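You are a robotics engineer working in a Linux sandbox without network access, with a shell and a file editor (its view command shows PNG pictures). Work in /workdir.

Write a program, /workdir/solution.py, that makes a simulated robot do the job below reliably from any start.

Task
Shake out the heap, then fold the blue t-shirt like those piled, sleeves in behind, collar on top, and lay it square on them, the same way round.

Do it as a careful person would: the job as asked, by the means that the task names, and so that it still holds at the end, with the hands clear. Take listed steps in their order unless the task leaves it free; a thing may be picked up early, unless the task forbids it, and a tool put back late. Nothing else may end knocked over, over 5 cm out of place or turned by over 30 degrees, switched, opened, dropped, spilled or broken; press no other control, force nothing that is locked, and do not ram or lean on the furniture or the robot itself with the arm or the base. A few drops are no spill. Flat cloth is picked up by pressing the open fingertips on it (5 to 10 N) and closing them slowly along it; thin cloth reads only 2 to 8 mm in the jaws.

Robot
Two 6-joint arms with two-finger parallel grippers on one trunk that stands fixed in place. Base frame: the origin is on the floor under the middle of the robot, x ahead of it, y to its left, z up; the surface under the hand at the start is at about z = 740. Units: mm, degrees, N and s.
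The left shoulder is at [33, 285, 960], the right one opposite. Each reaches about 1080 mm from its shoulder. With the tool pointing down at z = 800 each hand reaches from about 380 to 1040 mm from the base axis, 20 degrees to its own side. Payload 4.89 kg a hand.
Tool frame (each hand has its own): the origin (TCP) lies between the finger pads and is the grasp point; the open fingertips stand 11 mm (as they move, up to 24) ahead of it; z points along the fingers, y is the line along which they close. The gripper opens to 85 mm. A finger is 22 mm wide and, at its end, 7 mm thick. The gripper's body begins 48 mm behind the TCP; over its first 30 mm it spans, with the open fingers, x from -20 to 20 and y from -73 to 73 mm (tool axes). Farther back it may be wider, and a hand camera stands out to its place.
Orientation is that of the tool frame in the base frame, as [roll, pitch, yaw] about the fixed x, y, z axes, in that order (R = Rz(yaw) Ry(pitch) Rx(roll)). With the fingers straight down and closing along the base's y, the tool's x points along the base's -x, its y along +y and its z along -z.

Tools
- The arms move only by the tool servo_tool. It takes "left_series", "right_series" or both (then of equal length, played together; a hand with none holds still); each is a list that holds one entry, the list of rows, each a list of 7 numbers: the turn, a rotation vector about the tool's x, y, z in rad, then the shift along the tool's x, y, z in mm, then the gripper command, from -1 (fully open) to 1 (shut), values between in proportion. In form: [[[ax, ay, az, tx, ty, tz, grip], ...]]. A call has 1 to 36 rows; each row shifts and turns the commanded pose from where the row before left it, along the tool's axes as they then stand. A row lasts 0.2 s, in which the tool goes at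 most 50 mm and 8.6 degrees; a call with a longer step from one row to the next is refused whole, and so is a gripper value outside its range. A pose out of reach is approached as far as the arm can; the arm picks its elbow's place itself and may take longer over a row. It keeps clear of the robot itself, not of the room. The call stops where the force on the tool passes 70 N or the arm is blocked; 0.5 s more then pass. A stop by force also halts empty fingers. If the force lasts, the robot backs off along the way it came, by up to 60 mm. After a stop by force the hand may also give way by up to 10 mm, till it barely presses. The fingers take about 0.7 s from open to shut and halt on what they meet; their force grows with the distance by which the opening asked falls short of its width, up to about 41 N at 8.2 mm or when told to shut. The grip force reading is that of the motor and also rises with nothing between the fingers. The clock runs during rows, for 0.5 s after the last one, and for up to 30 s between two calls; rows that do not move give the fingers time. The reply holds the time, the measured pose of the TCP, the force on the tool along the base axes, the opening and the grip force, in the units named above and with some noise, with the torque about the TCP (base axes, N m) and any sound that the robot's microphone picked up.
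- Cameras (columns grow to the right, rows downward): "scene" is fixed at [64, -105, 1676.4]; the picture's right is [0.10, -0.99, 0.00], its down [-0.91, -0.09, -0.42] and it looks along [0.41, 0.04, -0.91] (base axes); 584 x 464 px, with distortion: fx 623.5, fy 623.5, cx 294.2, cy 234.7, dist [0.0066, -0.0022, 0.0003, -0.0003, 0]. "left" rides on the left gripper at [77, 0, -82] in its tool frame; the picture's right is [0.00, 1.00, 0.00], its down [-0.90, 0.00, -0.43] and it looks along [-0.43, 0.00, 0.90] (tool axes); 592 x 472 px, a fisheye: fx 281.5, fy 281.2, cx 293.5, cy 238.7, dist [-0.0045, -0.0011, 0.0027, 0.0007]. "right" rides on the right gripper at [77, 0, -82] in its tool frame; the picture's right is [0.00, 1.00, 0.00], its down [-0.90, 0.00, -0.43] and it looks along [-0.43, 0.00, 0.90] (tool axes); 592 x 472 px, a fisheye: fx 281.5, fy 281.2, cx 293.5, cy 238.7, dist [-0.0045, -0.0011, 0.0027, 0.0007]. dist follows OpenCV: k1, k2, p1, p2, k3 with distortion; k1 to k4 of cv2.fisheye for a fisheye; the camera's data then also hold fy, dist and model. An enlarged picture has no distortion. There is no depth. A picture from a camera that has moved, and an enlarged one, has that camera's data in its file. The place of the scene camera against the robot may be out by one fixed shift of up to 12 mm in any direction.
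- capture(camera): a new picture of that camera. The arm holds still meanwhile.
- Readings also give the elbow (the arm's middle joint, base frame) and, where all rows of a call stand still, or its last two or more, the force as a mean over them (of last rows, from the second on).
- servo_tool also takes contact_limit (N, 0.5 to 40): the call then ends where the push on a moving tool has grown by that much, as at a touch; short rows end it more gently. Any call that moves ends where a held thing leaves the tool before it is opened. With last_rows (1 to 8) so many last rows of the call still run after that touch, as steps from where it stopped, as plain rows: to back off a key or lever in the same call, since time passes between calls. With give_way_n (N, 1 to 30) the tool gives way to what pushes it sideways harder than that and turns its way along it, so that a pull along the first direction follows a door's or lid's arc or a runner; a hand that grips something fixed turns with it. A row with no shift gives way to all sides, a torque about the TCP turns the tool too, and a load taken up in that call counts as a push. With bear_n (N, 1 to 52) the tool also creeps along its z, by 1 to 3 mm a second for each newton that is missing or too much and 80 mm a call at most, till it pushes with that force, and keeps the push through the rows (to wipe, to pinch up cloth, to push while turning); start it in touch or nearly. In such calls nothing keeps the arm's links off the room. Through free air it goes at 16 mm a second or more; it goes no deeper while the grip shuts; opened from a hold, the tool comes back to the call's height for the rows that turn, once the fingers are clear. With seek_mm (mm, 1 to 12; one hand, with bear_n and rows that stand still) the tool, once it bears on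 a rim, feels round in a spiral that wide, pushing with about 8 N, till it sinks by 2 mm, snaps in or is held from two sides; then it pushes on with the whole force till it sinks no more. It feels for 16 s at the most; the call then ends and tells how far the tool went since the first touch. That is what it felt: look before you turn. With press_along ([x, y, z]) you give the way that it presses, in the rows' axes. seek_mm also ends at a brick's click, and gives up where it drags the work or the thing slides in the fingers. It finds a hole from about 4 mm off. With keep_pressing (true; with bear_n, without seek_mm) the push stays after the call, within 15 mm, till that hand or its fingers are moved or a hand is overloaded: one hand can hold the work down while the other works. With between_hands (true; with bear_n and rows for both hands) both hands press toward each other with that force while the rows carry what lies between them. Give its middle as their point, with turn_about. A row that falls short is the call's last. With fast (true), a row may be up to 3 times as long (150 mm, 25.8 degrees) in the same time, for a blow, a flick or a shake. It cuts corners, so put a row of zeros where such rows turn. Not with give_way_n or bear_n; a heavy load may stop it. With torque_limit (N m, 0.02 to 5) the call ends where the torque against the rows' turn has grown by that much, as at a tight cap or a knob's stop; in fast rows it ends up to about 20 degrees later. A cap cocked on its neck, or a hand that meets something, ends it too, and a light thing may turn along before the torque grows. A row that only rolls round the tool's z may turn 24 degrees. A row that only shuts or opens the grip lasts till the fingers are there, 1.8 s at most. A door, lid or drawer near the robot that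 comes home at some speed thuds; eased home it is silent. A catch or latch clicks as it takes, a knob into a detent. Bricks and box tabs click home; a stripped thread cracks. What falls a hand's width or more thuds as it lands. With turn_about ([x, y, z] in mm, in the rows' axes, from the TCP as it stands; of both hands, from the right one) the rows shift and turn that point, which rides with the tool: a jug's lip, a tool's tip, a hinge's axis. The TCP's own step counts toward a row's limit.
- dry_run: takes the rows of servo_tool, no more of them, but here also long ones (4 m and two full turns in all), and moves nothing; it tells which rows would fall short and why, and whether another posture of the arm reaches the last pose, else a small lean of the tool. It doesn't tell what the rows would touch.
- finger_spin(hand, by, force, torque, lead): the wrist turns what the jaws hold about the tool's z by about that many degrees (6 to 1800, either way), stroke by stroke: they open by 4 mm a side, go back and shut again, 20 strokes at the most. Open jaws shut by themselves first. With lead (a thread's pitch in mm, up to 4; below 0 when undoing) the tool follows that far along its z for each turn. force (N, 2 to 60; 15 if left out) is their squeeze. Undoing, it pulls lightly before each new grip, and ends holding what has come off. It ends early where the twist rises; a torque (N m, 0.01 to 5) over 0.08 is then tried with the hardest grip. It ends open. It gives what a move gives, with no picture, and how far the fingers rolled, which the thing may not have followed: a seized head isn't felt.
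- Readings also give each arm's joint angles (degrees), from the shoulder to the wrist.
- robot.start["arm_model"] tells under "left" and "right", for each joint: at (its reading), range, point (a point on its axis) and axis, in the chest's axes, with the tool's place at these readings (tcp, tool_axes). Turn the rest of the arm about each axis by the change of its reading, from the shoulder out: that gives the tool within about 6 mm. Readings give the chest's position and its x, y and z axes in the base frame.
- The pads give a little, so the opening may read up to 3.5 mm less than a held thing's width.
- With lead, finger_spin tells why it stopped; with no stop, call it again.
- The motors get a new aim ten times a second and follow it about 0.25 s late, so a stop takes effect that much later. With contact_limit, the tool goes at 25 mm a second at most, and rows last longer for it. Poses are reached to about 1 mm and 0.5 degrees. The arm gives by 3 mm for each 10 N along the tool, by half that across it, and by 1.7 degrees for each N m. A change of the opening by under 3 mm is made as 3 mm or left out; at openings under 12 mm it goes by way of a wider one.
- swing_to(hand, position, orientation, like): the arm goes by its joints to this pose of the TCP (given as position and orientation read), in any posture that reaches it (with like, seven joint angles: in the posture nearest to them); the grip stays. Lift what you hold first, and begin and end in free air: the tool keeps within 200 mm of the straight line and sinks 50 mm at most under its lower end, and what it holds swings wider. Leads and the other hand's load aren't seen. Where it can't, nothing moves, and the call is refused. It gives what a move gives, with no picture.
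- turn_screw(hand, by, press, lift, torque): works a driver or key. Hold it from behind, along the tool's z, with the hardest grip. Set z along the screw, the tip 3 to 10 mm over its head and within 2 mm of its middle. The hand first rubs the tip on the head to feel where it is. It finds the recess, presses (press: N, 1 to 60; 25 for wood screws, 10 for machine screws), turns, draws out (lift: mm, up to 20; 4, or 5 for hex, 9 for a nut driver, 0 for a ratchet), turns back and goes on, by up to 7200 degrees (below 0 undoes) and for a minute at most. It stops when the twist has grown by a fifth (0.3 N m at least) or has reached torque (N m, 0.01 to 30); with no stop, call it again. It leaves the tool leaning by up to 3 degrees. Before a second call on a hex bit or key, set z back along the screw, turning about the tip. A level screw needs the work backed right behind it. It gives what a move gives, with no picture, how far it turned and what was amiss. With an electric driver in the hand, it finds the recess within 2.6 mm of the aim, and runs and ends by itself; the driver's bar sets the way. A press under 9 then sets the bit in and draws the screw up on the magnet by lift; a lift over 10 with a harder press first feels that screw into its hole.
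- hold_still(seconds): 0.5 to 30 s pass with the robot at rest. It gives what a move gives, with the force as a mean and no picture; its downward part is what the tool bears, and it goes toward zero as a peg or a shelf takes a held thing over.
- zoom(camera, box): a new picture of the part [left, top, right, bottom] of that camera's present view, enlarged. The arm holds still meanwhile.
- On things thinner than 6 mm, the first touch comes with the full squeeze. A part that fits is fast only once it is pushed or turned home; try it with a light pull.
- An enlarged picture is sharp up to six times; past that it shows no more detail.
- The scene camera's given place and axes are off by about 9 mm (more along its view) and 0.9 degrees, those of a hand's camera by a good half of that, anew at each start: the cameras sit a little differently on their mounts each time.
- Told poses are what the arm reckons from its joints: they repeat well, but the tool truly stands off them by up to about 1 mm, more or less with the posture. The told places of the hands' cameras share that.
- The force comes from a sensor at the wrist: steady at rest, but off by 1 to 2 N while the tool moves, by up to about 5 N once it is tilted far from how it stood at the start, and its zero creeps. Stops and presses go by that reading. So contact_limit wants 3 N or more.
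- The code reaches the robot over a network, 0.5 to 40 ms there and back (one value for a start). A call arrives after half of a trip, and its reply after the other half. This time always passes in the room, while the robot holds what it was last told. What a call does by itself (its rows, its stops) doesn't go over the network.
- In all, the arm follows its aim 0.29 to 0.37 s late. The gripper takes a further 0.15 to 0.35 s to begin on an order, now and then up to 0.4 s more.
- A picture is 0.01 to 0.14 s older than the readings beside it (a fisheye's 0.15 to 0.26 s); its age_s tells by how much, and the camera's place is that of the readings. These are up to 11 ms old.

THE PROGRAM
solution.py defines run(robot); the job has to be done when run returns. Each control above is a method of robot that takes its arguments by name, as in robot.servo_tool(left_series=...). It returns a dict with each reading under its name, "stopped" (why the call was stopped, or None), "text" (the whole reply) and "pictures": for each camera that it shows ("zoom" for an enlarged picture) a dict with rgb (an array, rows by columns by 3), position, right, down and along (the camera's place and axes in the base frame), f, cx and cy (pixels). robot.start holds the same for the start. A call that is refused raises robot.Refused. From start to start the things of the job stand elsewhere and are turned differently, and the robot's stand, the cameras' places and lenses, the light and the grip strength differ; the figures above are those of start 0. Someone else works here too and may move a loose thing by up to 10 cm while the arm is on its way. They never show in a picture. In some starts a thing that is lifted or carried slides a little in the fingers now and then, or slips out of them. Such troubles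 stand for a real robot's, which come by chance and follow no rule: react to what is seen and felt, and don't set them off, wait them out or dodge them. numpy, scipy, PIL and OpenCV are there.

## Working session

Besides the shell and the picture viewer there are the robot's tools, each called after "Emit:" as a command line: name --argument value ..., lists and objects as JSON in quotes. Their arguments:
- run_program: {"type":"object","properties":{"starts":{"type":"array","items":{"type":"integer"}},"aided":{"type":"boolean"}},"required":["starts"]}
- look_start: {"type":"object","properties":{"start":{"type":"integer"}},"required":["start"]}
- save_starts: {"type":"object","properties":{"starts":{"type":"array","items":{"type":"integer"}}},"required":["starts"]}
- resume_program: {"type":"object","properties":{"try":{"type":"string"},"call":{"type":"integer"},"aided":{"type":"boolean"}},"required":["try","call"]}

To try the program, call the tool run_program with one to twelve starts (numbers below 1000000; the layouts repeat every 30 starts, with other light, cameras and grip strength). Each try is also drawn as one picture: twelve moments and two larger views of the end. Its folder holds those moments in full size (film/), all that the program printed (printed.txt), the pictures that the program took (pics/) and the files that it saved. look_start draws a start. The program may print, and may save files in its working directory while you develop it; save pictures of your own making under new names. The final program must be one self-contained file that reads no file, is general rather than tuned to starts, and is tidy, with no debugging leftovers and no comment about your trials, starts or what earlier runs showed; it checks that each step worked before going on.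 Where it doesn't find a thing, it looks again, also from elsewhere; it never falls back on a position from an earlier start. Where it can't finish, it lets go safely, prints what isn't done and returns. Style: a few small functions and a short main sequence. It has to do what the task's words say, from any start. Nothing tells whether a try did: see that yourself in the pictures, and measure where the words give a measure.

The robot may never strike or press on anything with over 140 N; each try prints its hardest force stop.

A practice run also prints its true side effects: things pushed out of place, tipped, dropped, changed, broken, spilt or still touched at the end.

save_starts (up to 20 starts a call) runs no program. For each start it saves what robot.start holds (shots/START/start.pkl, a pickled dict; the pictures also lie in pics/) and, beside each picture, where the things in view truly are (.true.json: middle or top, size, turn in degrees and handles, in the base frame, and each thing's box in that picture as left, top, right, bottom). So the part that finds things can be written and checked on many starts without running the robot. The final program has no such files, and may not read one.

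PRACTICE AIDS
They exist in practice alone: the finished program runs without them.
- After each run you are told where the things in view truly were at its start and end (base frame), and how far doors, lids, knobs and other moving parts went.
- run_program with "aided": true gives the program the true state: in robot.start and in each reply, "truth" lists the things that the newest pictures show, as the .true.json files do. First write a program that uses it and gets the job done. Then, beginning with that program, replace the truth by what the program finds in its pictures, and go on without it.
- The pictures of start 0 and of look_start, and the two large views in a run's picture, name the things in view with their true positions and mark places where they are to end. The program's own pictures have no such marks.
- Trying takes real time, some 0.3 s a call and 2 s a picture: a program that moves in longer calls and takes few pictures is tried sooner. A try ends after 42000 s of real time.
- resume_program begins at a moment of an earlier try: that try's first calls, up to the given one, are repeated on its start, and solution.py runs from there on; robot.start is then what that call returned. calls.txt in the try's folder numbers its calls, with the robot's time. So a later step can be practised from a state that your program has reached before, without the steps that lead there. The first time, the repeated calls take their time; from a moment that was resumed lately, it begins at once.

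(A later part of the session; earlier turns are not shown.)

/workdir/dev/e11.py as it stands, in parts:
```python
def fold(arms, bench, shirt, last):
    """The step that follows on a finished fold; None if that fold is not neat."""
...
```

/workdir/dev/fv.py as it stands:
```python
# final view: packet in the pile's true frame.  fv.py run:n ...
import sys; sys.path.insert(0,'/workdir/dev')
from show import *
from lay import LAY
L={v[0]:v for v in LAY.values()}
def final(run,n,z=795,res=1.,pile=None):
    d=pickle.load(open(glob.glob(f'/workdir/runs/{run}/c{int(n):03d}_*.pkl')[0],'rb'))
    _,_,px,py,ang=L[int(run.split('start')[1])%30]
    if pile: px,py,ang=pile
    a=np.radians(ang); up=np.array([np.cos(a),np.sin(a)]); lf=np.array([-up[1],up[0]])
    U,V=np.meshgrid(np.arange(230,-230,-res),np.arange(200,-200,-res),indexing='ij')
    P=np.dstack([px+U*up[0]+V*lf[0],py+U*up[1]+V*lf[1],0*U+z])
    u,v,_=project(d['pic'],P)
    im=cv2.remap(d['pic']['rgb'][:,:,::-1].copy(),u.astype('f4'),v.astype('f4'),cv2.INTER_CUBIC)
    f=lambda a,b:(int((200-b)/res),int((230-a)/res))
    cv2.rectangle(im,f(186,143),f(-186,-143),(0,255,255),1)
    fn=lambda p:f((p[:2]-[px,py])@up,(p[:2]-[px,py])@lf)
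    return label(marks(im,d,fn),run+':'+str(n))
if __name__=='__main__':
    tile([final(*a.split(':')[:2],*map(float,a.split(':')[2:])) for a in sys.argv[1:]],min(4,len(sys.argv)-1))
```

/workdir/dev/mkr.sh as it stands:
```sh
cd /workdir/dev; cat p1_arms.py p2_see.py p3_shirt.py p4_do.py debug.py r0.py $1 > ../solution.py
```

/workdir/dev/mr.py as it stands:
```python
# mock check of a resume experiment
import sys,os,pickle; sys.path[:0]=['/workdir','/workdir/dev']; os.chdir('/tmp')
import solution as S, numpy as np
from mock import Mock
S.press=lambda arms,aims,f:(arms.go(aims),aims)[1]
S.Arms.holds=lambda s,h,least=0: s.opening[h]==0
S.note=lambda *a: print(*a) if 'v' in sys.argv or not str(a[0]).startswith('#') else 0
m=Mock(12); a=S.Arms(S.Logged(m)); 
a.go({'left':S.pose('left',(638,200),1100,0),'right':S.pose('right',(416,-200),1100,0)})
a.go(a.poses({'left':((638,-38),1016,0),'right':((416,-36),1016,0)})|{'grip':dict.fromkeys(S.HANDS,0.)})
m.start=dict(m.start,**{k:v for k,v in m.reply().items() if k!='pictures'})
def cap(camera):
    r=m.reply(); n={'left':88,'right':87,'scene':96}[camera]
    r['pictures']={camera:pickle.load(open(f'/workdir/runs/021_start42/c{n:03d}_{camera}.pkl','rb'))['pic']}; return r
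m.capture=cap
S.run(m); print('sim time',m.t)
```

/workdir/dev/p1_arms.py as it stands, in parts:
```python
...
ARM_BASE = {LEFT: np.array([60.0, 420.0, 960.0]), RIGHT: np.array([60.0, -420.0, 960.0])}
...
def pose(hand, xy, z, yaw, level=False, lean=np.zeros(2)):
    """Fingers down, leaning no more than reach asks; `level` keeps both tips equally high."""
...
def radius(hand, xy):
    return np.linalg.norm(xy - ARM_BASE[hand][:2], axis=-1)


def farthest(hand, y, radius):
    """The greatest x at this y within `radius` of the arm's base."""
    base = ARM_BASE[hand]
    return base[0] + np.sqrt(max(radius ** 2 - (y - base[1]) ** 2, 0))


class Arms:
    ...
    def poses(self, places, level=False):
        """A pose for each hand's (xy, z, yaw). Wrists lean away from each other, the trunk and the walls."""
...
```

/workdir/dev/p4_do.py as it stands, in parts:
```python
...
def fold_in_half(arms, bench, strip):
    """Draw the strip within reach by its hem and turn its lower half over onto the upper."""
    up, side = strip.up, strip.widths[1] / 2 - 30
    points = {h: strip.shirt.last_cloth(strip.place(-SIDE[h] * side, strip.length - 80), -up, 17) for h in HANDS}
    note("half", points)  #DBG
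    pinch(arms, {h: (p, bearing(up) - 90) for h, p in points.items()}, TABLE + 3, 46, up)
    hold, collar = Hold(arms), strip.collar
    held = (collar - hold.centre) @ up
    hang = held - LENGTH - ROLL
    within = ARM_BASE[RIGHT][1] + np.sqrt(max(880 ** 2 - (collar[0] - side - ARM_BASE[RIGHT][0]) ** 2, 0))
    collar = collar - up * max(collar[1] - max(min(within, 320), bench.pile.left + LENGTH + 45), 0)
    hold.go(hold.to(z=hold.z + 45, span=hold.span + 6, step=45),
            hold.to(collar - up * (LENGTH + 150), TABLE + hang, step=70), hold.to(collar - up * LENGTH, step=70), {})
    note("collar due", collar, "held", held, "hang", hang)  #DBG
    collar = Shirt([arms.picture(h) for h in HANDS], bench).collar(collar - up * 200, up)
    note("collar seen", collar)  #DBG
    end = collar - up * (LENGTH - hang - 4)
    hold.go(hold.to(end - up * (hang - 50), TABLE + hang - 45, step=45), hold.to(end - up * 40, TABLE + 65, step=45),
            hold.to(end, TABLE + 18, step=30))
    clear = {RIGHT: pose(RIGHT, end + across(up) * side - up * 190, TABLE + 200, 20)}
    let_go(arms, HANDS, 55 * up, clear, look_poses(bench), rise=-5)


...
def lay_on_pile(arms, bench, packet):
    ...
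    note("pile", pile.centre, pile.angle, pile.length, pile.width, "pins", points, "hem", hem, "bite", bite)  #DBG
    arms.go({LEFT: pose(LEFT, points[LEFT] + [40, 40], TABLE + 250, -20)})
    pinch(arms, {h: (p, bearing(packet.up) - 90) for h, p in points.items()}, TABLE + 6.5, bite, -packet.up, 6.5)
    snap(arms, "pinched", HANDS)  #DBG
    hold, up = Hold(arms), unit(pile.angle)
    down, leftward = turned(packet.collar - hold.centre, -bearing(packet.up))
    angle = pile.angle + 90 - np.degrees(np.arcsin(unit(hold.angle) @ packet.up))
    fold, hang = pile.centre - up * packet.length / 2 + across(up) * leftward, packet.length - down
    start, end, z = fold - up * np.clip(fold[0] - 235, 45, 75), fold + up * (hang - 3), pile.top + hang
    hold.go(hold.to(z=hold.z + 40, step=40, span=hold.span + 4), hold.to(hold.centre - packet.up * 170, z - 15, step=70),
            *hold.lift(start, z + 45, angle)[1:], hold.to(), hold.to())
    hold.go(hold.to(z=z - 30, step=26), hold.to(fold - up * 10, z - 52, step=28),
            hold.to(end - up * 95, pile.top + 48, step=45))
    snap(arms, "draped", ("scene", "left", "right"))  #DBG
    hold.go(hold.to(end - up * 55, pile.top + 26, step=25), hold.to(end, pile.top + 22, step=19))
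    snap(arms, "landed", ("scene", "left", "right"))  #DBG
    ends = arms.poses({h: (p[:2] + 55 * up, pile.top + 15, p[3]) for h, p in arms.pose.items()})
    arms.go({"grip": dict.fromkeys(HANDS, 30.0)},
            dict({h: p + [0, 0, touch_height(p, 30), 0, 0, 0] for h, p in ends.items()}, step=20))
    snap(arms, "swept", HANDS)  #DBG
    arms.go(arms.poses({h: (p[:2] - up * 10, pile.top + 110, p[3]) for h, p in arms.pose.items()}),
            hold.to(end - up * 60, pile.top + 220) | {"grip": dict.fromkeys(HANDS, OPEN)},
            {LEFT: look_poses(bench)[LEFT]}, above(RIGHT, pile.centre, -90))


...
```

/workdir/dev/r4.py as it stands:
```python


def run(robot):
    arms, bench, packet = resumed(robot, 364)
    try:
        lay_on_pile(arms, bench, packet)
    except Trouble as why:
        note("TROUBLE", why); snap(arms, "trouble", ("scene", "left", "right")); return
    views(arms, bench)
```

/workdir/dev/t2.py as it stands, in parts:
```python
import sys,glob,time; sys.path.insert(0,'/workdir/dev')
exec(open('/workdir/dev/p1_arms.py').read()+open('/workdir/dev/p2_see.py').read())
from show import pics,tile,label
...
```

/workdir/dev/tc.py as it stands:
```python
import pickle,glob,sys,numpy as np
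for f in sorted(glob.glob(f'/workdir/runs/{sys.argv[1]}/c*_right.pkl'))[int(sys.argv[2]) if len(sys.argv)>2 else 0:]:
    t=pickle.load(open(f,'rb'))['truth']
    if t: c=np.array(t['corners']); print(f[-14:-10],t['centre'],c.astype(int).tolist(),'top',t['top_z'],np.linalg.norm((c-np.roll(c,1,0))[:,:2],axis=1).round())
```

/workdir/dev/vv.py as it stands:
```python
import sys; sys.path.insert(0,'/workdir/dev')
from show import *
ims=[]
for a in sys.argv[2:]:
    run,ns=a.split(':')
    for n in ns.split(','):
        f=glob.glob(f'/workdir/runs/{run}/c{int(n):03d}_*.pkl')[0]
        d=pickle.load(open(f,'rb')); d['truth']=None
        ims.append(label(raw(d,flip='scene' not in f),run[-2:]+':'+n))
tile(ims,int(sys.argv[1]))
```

Emit:
run_program --starts '[0,24,26,7,1,2]' --aided true

```text
start 0: the program ran to its end; ended at 24 s after 14 calls; force stops 0; side effects: none; picture: runs/025_start0/film.png
truly, at the start (base frame, mm): blue works t-shirt middle [366.0, 9.0, 786.0], its own corners (two of the hem, then the upper outer ends) [[461.0, -40.0, 742.0], [431.0, -19.0, 741.0], [466.0, 42.0, 770.0], [464.0, 28.0, 744.0]], the middle of its top edge [309.0, 35.0, 819.0], 13% lying open; folded blue t-shirt middle [497.0, -412.0, 777.0], turned -73.0 degrees; folded blue t-shirt middle [508.0, -404.0, 757.0], turned -75.0 degrees; shirt board middle [492.0, -410.0, 744.0], turned -74.0 degrees
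truly, at the end (base frame, mm): blue works t-shirt middle [366.0, 9.0, 786.0], its own corners (two of the hem, then the upper outer ends) [[461.0, -40.0, 742.0], [431.0, -19.0, 741.0], [466.0, 42.0, 770.0], [464.0, 28.0, 744.0]], the middle of its top edge [309.0, 35.0, 819.0], 13% lying open; folded blue t-shirt middle [497.0, -412.0, 777.0], turned -73.0 degrees; folded blue t-shirt middle [508.0, -404.0, 757.0], turned -75.0 degrees; shirt board middle [492.0, -410.0, 744.0], turned -74.0 degrees
lift {'left': ([244, -367, 1120, 101, -43, -18], [0, 0, 0, 0, 0, 0]), 'right': ([312, -591, 1120, 107, -50, 0], [1, 1, 0, 0, 0, 0])} 
m45 high {'left': ([244, -367, 1120, 101, -43, -18], [0, 0, 0, 0, 0, 0]), 'right': ([312, -591, 1120, 107, -50, 0], [0, 0, 0, 0, 0, 0])} 
m45 low {'left': ([244, -367, 1045, 101, -45, -12], [-1, 1, 1, 0, 0, 0]), 'right': ([312, -591, 1045, 107, -50, 0], [0, 1, 1, 0, 0, 0])} 
m60 high {'left': ([229, -371, 1120, 100, -43, -18], [1, -1, -1, 0, 0, 0]), 'right': ([298, -595, 1120, 105, -50, 0], [0, 0, -1, 0, 0, 0])} 
m60 low {'left': ([229, -371, 1045, 100, -46, -11], [0, 0, 0, 0, 0, 0]), 'right': ([298, -595, 1045, 105, -50, 0], [0, 0, 1, 0, 0, 0])} 
m75 high {'left': ([215, -376, 1120, 99, -44, -17], [0, 0, 0, 0, 0, 1]), 'right': ([284, -600, 1120, 101, -50, 0], [1, 0, 0, 0, 0, 0])} 
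m75 low {'left': ([215, -376, 1045, 99, -46, -11], [0, 1, 0, 0, 0, 0]), 'right': ([284, -600, 1045, 101, -50, 0], [-1, 1, 0, 0, 0, 1])} 
m90 high {'left': ([201, -380, 1120, 97, -44, -16], [1, 0, 0, 0, 0, 0]), 'right': ([269, -604, 1120, 98, -50, 0], [0, -1, -1, 0, 0, 0])} 
m90 low {'left': ([201, -380, 1045, 97, -46, -10], [0, 0, -1, 0, 0, 0]), 'right': ([269, -604, 1045, 98, -50, 0], [0, 0, 0, 0, 0, 0])} 
drape {'left': ([470, -298, 833, 107, 0, -1], [-1, -2, 2, 0, 0, 0]), 'right': ([539, -522, 833, 107, 0, 1], [1, -1, 1, 0, 0, 0])} 
end {'left': ([561, -270, 807, 107, 0, -1], [0, 0, -1, 0, 0, 0]), 'right': ([630, -494, 807, 107, 0, 1], [-1, -1, 0, 0, 0, 0])} 
sweep {'left': ([614, -254, 799, 107, 0, -1], [0, 0, 0, 0, 0, 0]), 'right': ([682, -478, 799, 107, 0, 1], [0, 1, 0, 0, 0, 0])} 
up {'left': ([504, -288, 1005, 107, 0, -1], [1, 0, -1, 0, 0, 0]), 'right': ([572, -511, 1005, 107, 0, 1], [1, 1, 0, 0, 0, 0])}

start 24: the program ran to its end; ended at 22 s after 14 calls; force stops 0; side effects: none; picture: runs/025_start24/film.png
truly, at the start (base frame, mm): blue works t-shirt middle [402.0, -159.0, 786.0], its own corners (two of the hem, then the upper outer ends) [[489.0, -221.0, 742.0], [462.0, -197.0, 741.0], [506.0, -140.0, 771.0], [502.0, -154.0, 744.0]], the middle of its top edge [350.0, -125.0, 819.0], 13% lying open; folded blue t-shirt middle [459.0, -433.0, 777.0], turned -79.0 degrees; folded blue t-shirt middle [472.0, -419.0, 757.0], turned -82.0 degrees; shirt board middle [454.0, -430.0, 744.0], turned -80.0 degrees
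truly, at the end (base frame, mm): blue works t-shirt middle [402.0, -159.0, 786.0], its own corners (two of the hem, then the upper outer ends) [[489.0, -221.0, 742.0], [462.0, -197.0, 741.0], [506.0, -140.0, 771.0], [502.0, -154.0, 744.0]], the middle of its top edge [350.0, -125.0, 819.0], 13% lying open; folded blue t-shirt middle [459.0, -433.0, 777.0], turned -79.0 degrees; folded blue t-shirt middle [472.0, -419.0, 757.0], turned -82.0 degrees; shirt board middle [454.0, -430.0, 744.0], turned -80.0 degrees
lift {'left': ([212, -362, 1120, 99, -44, -15], [0, 2, 1, 0, 0, 0]), 'right': ([257, -592, 1120, 96, -50, 0], [1, 0, 1, 0, 0, 0])} 
m45 high {'left': ([212, -362, 1120, 99, -44, -15], [0, 1, 0, 0, 0, 0]), 'right': ([257, -592, 1120, 96, -50, 0], [1, 0, 1, 0, 0, 0])} 
m45 low {'left': ([212, -362, 1045, 99, -47, -8], [-1, 0, 1, 0, 0, 0]), 'right': ([257, -592, 1045, 96, -50, 0], [-1, 0, 1, 0, 0, 0])} 
m60 high {'left': ([197, -365, 1120, 98, -45, -14], [1, -1, -1, 0, 0, 0]), 'right': ([242, -594, 1120, 92, -50, 0], [0, 0, -1, 0, 0, 0])} 
m60 low {'left': ([197, -365, 1045, 98, -47, -8], [1, 0, 17, 0, 0, -1]), 'right': ([242, -594, 1045, 92, -50, 0], [-1, 0, 6, 0, 0, 0])} 
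m75 high {'left': ([182, -368, 1120, 97, -46, -13], [0, -1, 0, 0, 0, 0]), 'right': ([227, -597, 1120, 88, -50, 0], [1, 0, -1, 1, 0, 0])} 
m75 low {'left': ([182, -368, 1045, 97, -48, -7], [0, 0, 29, 0, 1, -3]), 'right': ([227, -597, 1045, 88, -50, 0], [-1, 0, 19, 0, -1, 0])} 
m90 high {'left': ([168, -370, 1120, 95, -46, -12], [0, 0, -1, 0, 0, 0]), 'right': ([212, -600, 1120, 84, -50, 0], [0, 0, 0, 0, 0, 0])} 
m90 low {'left': ([168, -370, 1045, 95, -48, -6], [-1, 0, 35, 0, 1, -3]), 'right': ([212, -600, 1045, 84, -50, 0], [0, 0, 0, 0, 0, 0])} 
TROUBLE an arm fell short of its aim
drape {'left': ([445, -317, 833, 101, -6, -1], [-276, -53, 245, -5, -41, -8]), 'right': ([489, -546, 833, 101, -7, 1], [-198, -38, 190, 0, -43, -1])} 
end {'left': ([538, -298, 807, 101, 0, -1], [-1, -1, 1, 0, 0, 0]), 'right': ([582, -528, 807, 101, 0, 1], [1, 1, 2, 0, 0, 0])} 
sweep {'left': ([592, -288, 799, 101, 0, -1], [1, 0, 0, 0, 0, 0]), 'right': ([636, -518, 799, 101, 0, 1], [0, 0, 0, 0, 0, 0])} 
up {'left': ([479, -310, 1005, 101, 1, -2], [-2, 0, 0, 0, 0, 0]), 'right': ([524, -540, 1005, 101, 0, 0], [-1, 0, -1, 0, 0, 0])}

start 26: the program ran to its end; ended at 18 s after 14 calls; force stops 0; side effects: none; picture: runs/025_start26/film.png
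truly, at the start (base frame, mm): blue works t-shirt middle [356.0, -78.0, 786.0], its own corners (two of the hem, then the upper outer ends) [[429.0, -156.0, 742.0], [407.0, -127.0, 741.0], [461.0, -80.0, 770.0], [454.0, -93.0, 744.0]], the middle of its top edge [311.0, -35.0, 819.0], 12% lying open; folded blue t-shirt middle [430.0, -522.0, 777.0], turned -93.0 degrees; folded blue t-shirt middle [447.0, -523.0, 757.0], turned -96.0 degrees; shirt board middle [426.0, -518.0, 744.0], turned -94.0 degrees
truly, at the end (base frame, mm): blue works t-shirt middle [356.0, -78.0, 786.0], its own corners (two of the hem, then the upper outer ends) [[429.0, -156.0, 742.0], [407.0, -127.0, 741.0], [461.0, -80.0, 770.0], [454.0, -93.0, 744.0]], the middle of its top edge [311.0, -35.0, 819.0], 12% lying open; folded blue t-shirt middle [430.0, -522.0, 777.0], turned -93.0 degrees; folded blue t-shirt middle [447.0, -523.0, 757.0], turned -96.0 degrees; shirt board middle [426.0, -518.0, 744.0], turned -94.0 degrees
lift {'left': ([207, -393, 1120, 87, -43, -19], [1, 1, 3, 0, 0, 0]), 'right': ([195, -627, 1120, 78, -50, 0], [1, 0, -7, 0, 0, 0])} 
m45 high {'left': ([207, -393, 1120, 87, -43, -19], [0, 0, 3, 0, 0, 0]), 'right': ([195, -627, 1120, 78, -50, 0], [0, 1, -1, 0, 0, 0])} 
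m45 low {'left': ([207, -393, 1045, 87, -45, -13], [-1, 1, 1, 0, 0, 0]), 'right': ([195, -627, 1045, 78, -50, 0], [-1, 0, 0, 0, 0, 0])} 
m60 high {'left': ([192, -392, 1120, 87, -44, -17], [0, -1, 0, 0, 0, 0]), 'right': ([180, -626, 1120, 74, -50, 0], [0, 0, 0, 0, 1, 0])} 
m60 low {'left': ([192, -392, 1045, 87, -46, -11], [0, 0, 15, 0, 0, -1]), 'right': ([180, -626, 1045, 74, -50, 0], [-1, 0, 0, 0, 0, 0])} 
m75 high {'left': ([177, -392, 1120, 87, -45, -16], [-1, 1, 1, 0, 0, 0]), 'right': ([165, -625, 1120, 70, -50, 0], [1, 0, 0, 0, 0, 0])} 
m75 low {'left': ([177, -392, 1045, 87, -47, -10], [1, 0, 24, 0, 1, -2]), 'right': ([165, -625, 1045, 70, -50, 0], [1, 0, 25, 0, 0, 0])} 
m90 high {'left': ([162, -391, 1120, 87, -45, -15], [-1, 0, 0, 0, 0, 0]), 'right': ([150, -624, 1120, 65, -50, 0], [-1, 1, 0, 0, 0, 0])} 
m90 low {'left': ([162, -391, 1045, 87, -47, -9], [0, 0, 30, 0, 1, -3]), 'right': ([150, -624, 1045, 65, -50, 0], [0, 0, 0, 0, 0, 0])} 
TROUBLE an arm fell short of its aim
drape {'left': ([444, -406, 833, 87, -2, -8], [-280, 14, 240, 0, -45, -4]), 'right': ([432, -639, 833, 87, -7, 2], [-242, 13, 201, -11, -44, -2])} 
TROUBLE an arm fell short of its aim
end {'left': ([539, -411, 807, 87, 10, -13], [-368, 19, 262, 0, -56, 1]), 'right': ([527, -644, 807, 87, 0, 0], [-315, 17, 213, -10, -47, 0])} 
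TROUBLE an arm fell short of its aim
sweep {'left': ([226, -394, 811, 87, -49, -4], [-55, 3, 257, 0, 3, -7]), 'right': ([266, -630, 812, 77, -50, 0], [-51, 2, 193, 0, 3, 0])} 
up {'left': ([479, -407, 1005, 87, 11, -16], [0, 1, 1, 0, 0, 0]), 'right': ([467, -641, 1005, 87, 0, 0], [0, 0, 0, 0, 0, 0])}

start 7: the program ran to its end; ended at 19 s after 14 calls; force stops 0; side effects: none; picture: runs/025_start7/film.png
truly, at the start (base frame, mm): blue works t-shirt middle [436.0, 23.0, 786.0], its own corners (two of the hem, then the upper outer ends) [[539.0, -6.0, 742.0], [505.0, 8.0, 741.0], [528.0, 75.0, 770.0], [529.0, 61.0, 744.0]], the middle of its top edge [376.0, 38.0, 819.0], 12% lying open; folded blue t-shirt middle [502.0, -410.0, 777.0], turned -102.0 degrees; folded blue t-shirt middle [517.0, -407.0, 757.0], turned -104.0 degrees; shirt board middle [498.0, -406.0, 744.0], turned -103.0 degrees
truly, at the end (base frame, mm): blue works t-shirt middle [436.0, 23.0, 786.0], its own corners (two of the hem, then the upper outer ends) [[539.0, -6.0, 742.0], [505.0, 8.0, 741.0], [528.0, 75.0, 770.0], [529.0, 61.0, 744.0]], the middle of its top edge [376.0, 38.0, 819.0], 12% lying open; folded blue t-shirt middle [502.0, -410.0, 777.0], turned -102.0 degrees; folded blue t-shirt middle [517.0, -407.0, 757.0], turned -104.0 degrees; shirt board middle [498.0, -406.0, 744.0], turned -103.0 degrees
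lift {'left': ([302, -248, 1120, 78, -39, -4], [-3, 2, 0, 0, 1, 1]), 'right': ([254, -477, 1120, 78, -42, 0], [-1, 1, 2, 0, 0, 1])} 
m45 high {'left': ([302, -248, 1120, 78, -39, -4], [-2, 1, -1, 0, 0, 0]), 'right': ([254, -477, 1120, 78, -42, 0], [-1, 0, 1, 0, 0, 0])} 
m45 low {'left': ([302, -248, 1045, 78, -42, -1], [-1, 0, 0, 0, 0, 0]), 'right': ([254, -477, 1045, 78, -42, 1], [-1, -1, 0, 0, 0, 0])} 
m60 high {'left': ([288, -245, 1120, 78, -44, -3], [1, -1, 0, 0, 0, 0]), 'right': ([239, -474, 1120, 78, -46, 0], [0, 0, -1, 0, 0, 0])} 
m60 low {'left': ([288, -245, 1045, 78, -46, -1], [-1, 1, 0, 0, 0, 0]), 'right': ([239, -474, 1045, 78, -45, 1], [0, 1, 0, 0, 0, 0])} 
m75 high {'left': ([273, -242, 1120, 78, -48, -3], [1, -1, -1, 0, 0, 0]), 'right': ([224, -471, 1120, 78, -49, 0], [0, 0, 0, 0, 1, 0])} 
m75 low {'left': ([273, -242, 1045, 78, -50, -1], [-2, 0, 1, 0, -1, 0]), 'right': ([224, -471, 1045, 78, -49, 1], [-1, -1, 0, 0, -1, 0])} 
m90 high {'left': ([258, -239, 1120, 78, -50, -1], [1, 0, 0, 0, 0, 0]), 'right': ([210, -467, 1120, 78, -50, 1], [0, 0, 0, 0, 0, 0])} 
m90 low {'left': ([258, -239, 1045, 78, -50, -1], [-1, 0, 1, 0, 0, 0]), 'right': ([210, -467, 1045, 78, -50, 1], [0, 0, 0, 0, -1, 0])} 
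drape {'left': ([534, -297, 833, 78, 0, -1], [2, 1, 2, 0, 0, 0]), 'right': ([485, -526, 833, 78, 0, 1], [1, 0, 2, 0, 0, 0])} 
end {'left': ([627, -317, 807, 78, 7, -7], [1, 0, 0, 0, 0, 0]), 'right': ([578, -546, 807, 78, 0, 4], [0, 1, 0, 0, 0, 0])} 
sweep {'left': ([681, -328, 805, 78, 14, -13], [0, 0, 0, 0, 0, 0]), 'right': ([632, -557, 799, 78, 0, 0], [0, -1, 0, 0, 0, 0])} 
up {'left': ([568, -304, 1005, 78, 8, -8], [0, 1, 0, 0, 0, 0]), 'right': ([520, -533, 1005, 78, 0, 0], [-1, 0, -1, 0, 1, 0])}

start 1: the program ran to its end; ended at 14 s after 6 calls; force stops 0; side effects: none; picture: runs/025_start1/film.png
truly, at the start (base frame, mm): blue works t-shirt middle [716.0, 63.0, 786.0], its own corners (two of the hem, then the upper outer ends) [[823.0, 53.0, 742.0], [787.0, 60.0, 741.0], [797.0, 131.0, 770.0], [800.0, 117.0, 744.0]], the middle of its top edge [654.0, 66.0, 819.0], 12% lying open; folded blue t-shirt middle [793.0, -360.0, 777.0], turned -73.0 degrees; folded blue t-shirt middle [804.0, -352.0, 757.0], turned -75.0 degrees; shirt board middle [787.0, -358.0, 744.0], turned -74.0 degrees
truly, at the end (base frame, mm): blue works t-shirt middle [716.0, 63.0, 786.0], its own corners (two of the hem, then the upper outer ends) [[823.0, 53.0, 742.0], [787.0, 60.0, 741.0], [797.0, 130.0, 770.0], [800.0, 117.0, 744.0]], the middle of its top edge [653.0, 66.0, 818.0], 12% lying open; folded blue t-shirt middle [793.0, -360.0, 777.0], turned -73.0 degrees; folded blue t-shirt middle [804.0, -352.0, 757.0], turned -75.0 degrees; shirt board middle [787.0, -358.0, 744.0], turned -74.0 degrees
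lift {'left': ([540, -315, 1120, 107, 13, -14], [-1, 1, -1, 0, 0, 0]), 'right': ([608, -539, 1120, 107, 0, 0], [0, 1, 1, 0, 0, 0])} 
drape {'left': ([766, -246, 833, 107, 16, -12], [-1, -2, 1, 0, 0, 0]), 'right': ([835, -470, 833, 107, 0, 0], [0, 0, 1, 0, 0, 0])} 
end {'left': ([857, -218, 807, 107, 28, -17], [0, 1, -2, 0, 0, 0]), 'right': ([926, -442, 807, 107, 0, 0], [0, 1, -1, 0, 0, 0])} 
sweep {'left': ([910, -202, 812, 107, 40, -22], [0, 0, 1, 0, 0, 0]), 'right': ([978, -426, 801, 107, 7, -1], [0, 0, 0, 0, 0, 0])} 
up {'left': ([800, -236, 1005, 107, 27, -18], [2, 0, -1, 0, 0, 0]), 'right': ([868, -459, 1005, 107, 0, 0], [0, -1, 0, 0, 0, 0])}

start 2: the program ran to its end; ended at 15 s after 6 calls; force stops 0; side effects: none; picture: runs/025_start2/film.png
truly, at the start (base frame, mm): blue works t-shirt middle [654.0, -13.0, 786.0], its own corners (two of the hem, then the upper outer ends) [[743.0, -73.0, 742.0], [715.0, -49.0, 741.0], [757.0, 8.0, 770.0], [754.0, -6.0, 744.0]], the middle of its top edge [601.0, 20.0, 818.0], 12% lying open; folded blue t-shirt middle [785.0, -366.0, 777.0], turned -77.0 degrees; folded blue t-shirt middle [797.0, -353.0, 757.0], turned -80.0 degrees
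truly, at the end (base frame, mm): blue works t-shirt middle [653.0, -12.0, 783.0], its own corners (two of the hem, then the upper outer ends) [[743.0, -73.0, 742.0], [715.0, -49.0, 741.0], [757.0, 9.0, 771.0], [754.0, -6.0, 743.0]], the middle of its top edge [593.0, 24.0, 810.0], 13% lying open; folded blue t-shirt middle [785.0, -366.0, 777.0], turned -77.0 degrees; folded blue t-shirt middle [797.0, -353.0, 757.0], turned -80.0 degrees; shirt board middle [780.0, -363.0, 744.0], turned -79.0 degrees
lift {'left': ([536, -304, 1120, 103, 11, -13], [-1, 0, -1, 0, 0, 0]), 'right': ([588, -532, 1120, 103, 0, 0], [1, 2, 2, 0, 0, 0])} 
drape {'left': ([766, -250, 833, 103, 16, -12], [0, 0, -1, 0, 0, 0]), 'right': ([819, -478, 833, 103, 0, 0], [-1, -2, 1, 0, 0, 0])} 
end {'left': ([859, -229, 807, 103, 31, -19], [0, 0, 1, 0, 0, 0]), 'right': ([912, -457, 807, 103, 0, 0], [1, 0, -1, 0, 0, 0])} 
sweep {'left': ([913, -216, 815, 103, 49, -28], [0, 0, 0, 0, 0, 0]), 'right': ([965, -444, 800, 103, 4, -1], [0, 1, -1, 0, 0, 0])} 
up {'left': ([801, -242, 1005, 103, 28, -19], [1, 1, 0, 0, 0, 0]), 'right': ([853, -470, 1005, 103, 0, 0], [1, 1, 0, 0, 0, 0])}
```

```bash
cd /workdir; python - <<'E'
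s=open('dev/p4_do.py').read()
s=s.replace("""    start, end, z = fold - up * np.clip(fold[0] - 235, 45, 75), fold + up * (hang - 3), pile.top + hang
""","""    start = fold - up * np.clip(fold[0] - side * up[1] - 213, 36, 75)
    end, z = fold + up * (hang - 3), pile.top + hang
""")
s=s.replace("""    ends = arms.poses({h: (p[:2] + 55 * up, pile.top + 15, p[3]) for h, p in arms.pose.items()})
""","""    ends = arms.poses({h: (within(h, p[:2] + 55 * up, 1036), pile.top + 15, p[3]) for h, p in arms.pose.items()})
""")
s=s.replace("within = ARM_BASE","limit = ARM_BASE").replace("min(within, 320)","min(limit, 320)")
open('dev/p4_do.py','w').write(s)
s=open('dev/p1_arms.py').read()
s=s.replace('''def farthest(hand''','''def within(hand, xy, most):
    """The point nearest to xy within this radius of the arm's base."""
    return xy - (xy - ARM_BASE[hand][:2]) * max(1 - most / radius(hand, xy), 0)


def farthest(hand''')
open('dev/p1_arms.py','w').write(s)
E
sh dev/mk.sh e11.py; sh dev/mall.sh f; sh dev/mkr.sh r4.py; python dev/mr.py v | tail -3 | cut -c1-200
```

```text
== 0 248.0 894.0 566.0 -227
    !!! ['lay_on_pile'] {'near': (16, (46, 7, 8))}
    !!! ['lay_on_pile'] {'near': (2, (42, 7, 8))}
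== 24 240.0 902.0 474.0 -255
    !!! ['lay_on_pile'] {'near': (16, (45, 7, 8))}
    !!! ['lay_on_pile'] {'near': (2, (35, 7, 8))}
== 26 270.0 888.0 468.0 -358
    !!! ['lay_on_pile'] {'near': (2, (33, 7, 8))}
snap turned
#30 cap right
sim time 35.19999999999997
```

Emit:
resume_program --try "021_start42" --call 81 --aided true

```text
start 42: the program ran to its end; ended at 199 s after 30 calls; force stops 0; side effects: none; picture: runs/026_start42/film.png
truly, at the start (base frame, mm): blue works t-shirt middle [628.0, 112.0, 786.0], its own corners (two of the hem, then the upper outer ends) [[734.0, 109.0, 742.0], [698.0, 114.0, 741.0], [703.0, 185.0, 770.0], [707.0, 171.0, 744.0]], the middle of its top edge [565.0, 110.0, 819.0], 13% lying open; folded blue t-shirt middle [719.0, -312.0, 777.0], turned -96.0 degrees; folded blue t-shirt middle [735.0, -315.0, 757.0], turned -98.0 degrees; shirt board middle [715.0, -307.0, 744.0], turned -97.0 degrees
truly, at the end (base frame, mm): blue works t-shirt middle [704.0, -308.0, 799.0], its own corners (two of the hem, then the upper outer ends) [[859.0, -292.0, 796.0], [837.0, -366.0, 796.0], [743.0, -236.0, 801.0], [727.0, -381.0, 797.0]], the middle of its top edge [875.0, -323.0, 794.0], 27% lying open; folded blue t-shirt middle [719.0, -312.0, 777.0], turned -96.0 degrees; folded blue t-shirt middle [735.0, -315.0, 757.0], turned -98.0 degrees; shirt board middle [715.0, -307.0, 744.0], turned -97.0 degrees
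```

```bash
cd /workdir; cat runs/026*/log.txt | cut -c1-220; python dev/tc.py 026_start42; python dev/fv.py 026_start42:26:803 026_start42:28:803; cp out/m.png out/a1.png; python dev/vv.py 3 026_start42:14,16,18,19,20,22,23,30,11; cp out/m.png out/a2.png
```

```text
#1 rows 10 t=162.4 (+2.6) real 132 |l [641 232 784] F[-0.8 -0.8  2. ] w4.0 |r [418 234 783] F[0.8 0.4 0.8] w6.0 
#2 rows 8 t=165.2 (+2.8) real 120 |l [640 268 856] F[ 0.  -0.1 -0.4] w30.0 |r [422  44 964] F[ 0.   0.5 -0.6] w30.0 
#3 rows 12 t=168.2 (+3.0) real 40 |l [ 529   70 1123] F[ 0.   0.5 -0.5] w30.0 |r [ 719 -389 1125] F[-0.3  0.8 -0.5] w30.0 
#4 cap right [[570, 274, 744], [485, 264, 749], [614, 189, 748], [455, 182, 753]] [533.0, 307.0, 742.0] 0.28
#5 cap left
strip [528.3 323. ] 90.81 len 357.84 w [268.4 290.2] bulge 2.74 skew 0.26 letters 0
pile [ 715.9 -311.7] -5.9 356.77 280.95 pins {'left': array([639. , 283.2]), 'right': array([418.7, 280.1])} hem 44.67 bite 70.67
#6 rows 4 t=170.0 (+1.8) real 6 |l [ 679  324 1012] F[-0.4 -0.3  0.3] w30.0 
#7 rows 12 t=173.0 (+3.0) real 25 |l [640 284 784] F[-0.7  0.   0. ] w70.0 |r [418 280 783] F[-0.1  0.5  0.1] w70.8 
#8 rows 3 t=174.2 (+1.2) real 54 |l [641 285 760] F[-1.6  0.2  6.6] w70.8 |r [418 282 760] F[0.5 0.9 4.5] w71.6 
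press left 733.9 6.6 right 733.9 4.4
#9 rows 13 t=178.0 (+3.8) real 231 |l [640 254 771] F[-2.   2.6 12.3] w8.4 |r [417 251 771] F[-0.6  3.  10.8] w8.8 
snap pinched
#10 cap left
#11 cap right [[570, 253, 771], [483, 254, 760], [614, 192, 748], [456, 185, 753]] [532.0, 269.0, 752.0] 0.24
#12 rows 14 t=181.6 (+3.6) real 305 |l [ 474 -174 1131] F[-0.5 -1.2 -0.9] w8.0 |r [ 451 -401 1127] F[-0.8  2.1 -1.2] w7.6 
#13 rows 12 t=184.7 (+3.1) real 416 |l [ 728 -197  855] F[-0.1 -1.4 -0.2] w8.0 |r [ 709 -425  857] F[-1.   1.1 -0.5] w7.6 
snap draped
#14 cap scene
#15 cap left
#16 cap right [[727, -268, 856], [715, -356, 842], [647, -226, 803], [643, -371, 798]] [702.0, -306.0, 843.0] 0.2
#17 rows 5 t=186.5 (+1.8) real 124 |l [ 818 -205  831] F[-2.  -1.6  1.5] w8.0 |r [ 804 -433  832] F[-2.6  2.3  1.8] w8.0 
snap landed
#18 cap scene
#19 cap left
#20 cap right [[815, -277, 839], [814, -368, 819], [741, -236, 800], [727, -381, 797]] [795.0, -316.0, 818.0] 0.23
#21 rows 4 t=189.1 (+2.6) real 127 |l [ 866 -207  829] F[-0.1 -1.4  0.9] w30.0 |r [ 857 -440  822] F[-1.4  0.3 -0.1] w30.0 
snap swept
#22 cap left
#23 cap right [[859, -292, 796], [838, -366, 796], [743, -236, 800], [728, -382, 796]] [862.0, -321.0, 817.0] 0.26
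#24 rows 23 t=194.3 (+5.2) real 70 |l [ 694  455 1104] F[0.1 0.5 0.2] w85.2 |r [ 715 -389 1124] F[-0.3  0.8 -1. ] w85.2 
snap end
#25 cap scene
#26 cap right [[859, -292, 796], [837, -366, 796], [743, -236, 801], [727, -381, 797]] [875.0, -323.0, 794.0] 0.27
topped over 0.0 print 794 731 [-6.3 -0.3] [-7.6  0.6]
slope -0.02
topped True
#27 rows 10 t=197.1 (+2.8) real 7 |r [ 716 -235 1124] F[-0.3  0.1 -0.8] w85.2 
snap turned
#28 cap right [[859, -292, 796], [837, -366, 796], [743, -236, 801], [727, -381, 797]] [875.0, -323.0, 794.0] 0.27
#29 rows 4 t=199.3 (+2.2) real 5 |r [ 805 -510  933] F[ 0.2  0.7 -0.2] w85.2 
snap turned
#30 cap right [[859, -292, 796], [837, -366, 796], [743, -236, 801], [727, -381, 797]] [875.0, -323.0, 794.0] 0.27
c004 [534.0, 130.0, 751.0] [[410, 305, 744], [398, -22, 759], [665, -26, 749], [666, 295, 747]] top 776.0 [256. 327. 267. 321.]
c011 [533.0, 130.0, 752.0] [[432, 283, 742], [397, -18, 759], [664, -23, 749], [664, 255, 762]] top 780.0 [234. 303. 267. 278.]
c016 [612.0, -299.0, 799.0] [[478, -426, 761], [718, -436, 817], [741, -178, 808], [504, -159, 753]] top 864.0 [268. 240. 259. 238.]
c020 [699.0, -308.0, 801.0] [[536, -427, 797], [808, -450, 793], [834, -190, 798], [571, -158, 794]] top 842.0 [271. 273. 261. 265.]
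c023 [705.0, -308.0, 799.0] [[540, -427, 800], [857, -455, 789], [888, -209, 788], [571, -158, 796]] top 831.0 [271. 318. 248. 321.]
c026 [704.0, -308.0, 799.0] [[539, -427, 799], [857, -456, 791], [888, -207, 789], [571, -158, 795]] top 826.0 [271. 319. 251. 321.]
c028 [704.0, -308.0, 799.0] [[539, -427, 799], [857, -456, 791], [888, -207, 789], [571, -158, 795]] top 826.0 [271. 319. 251. 321.]
c030 [704.0, -308.0, 799.0] [[539, -427, 799], [857, -456, 791], [888, -207, 789], [571, -158, 795]] top 826.0 [271. 319. 251. 321.]
```

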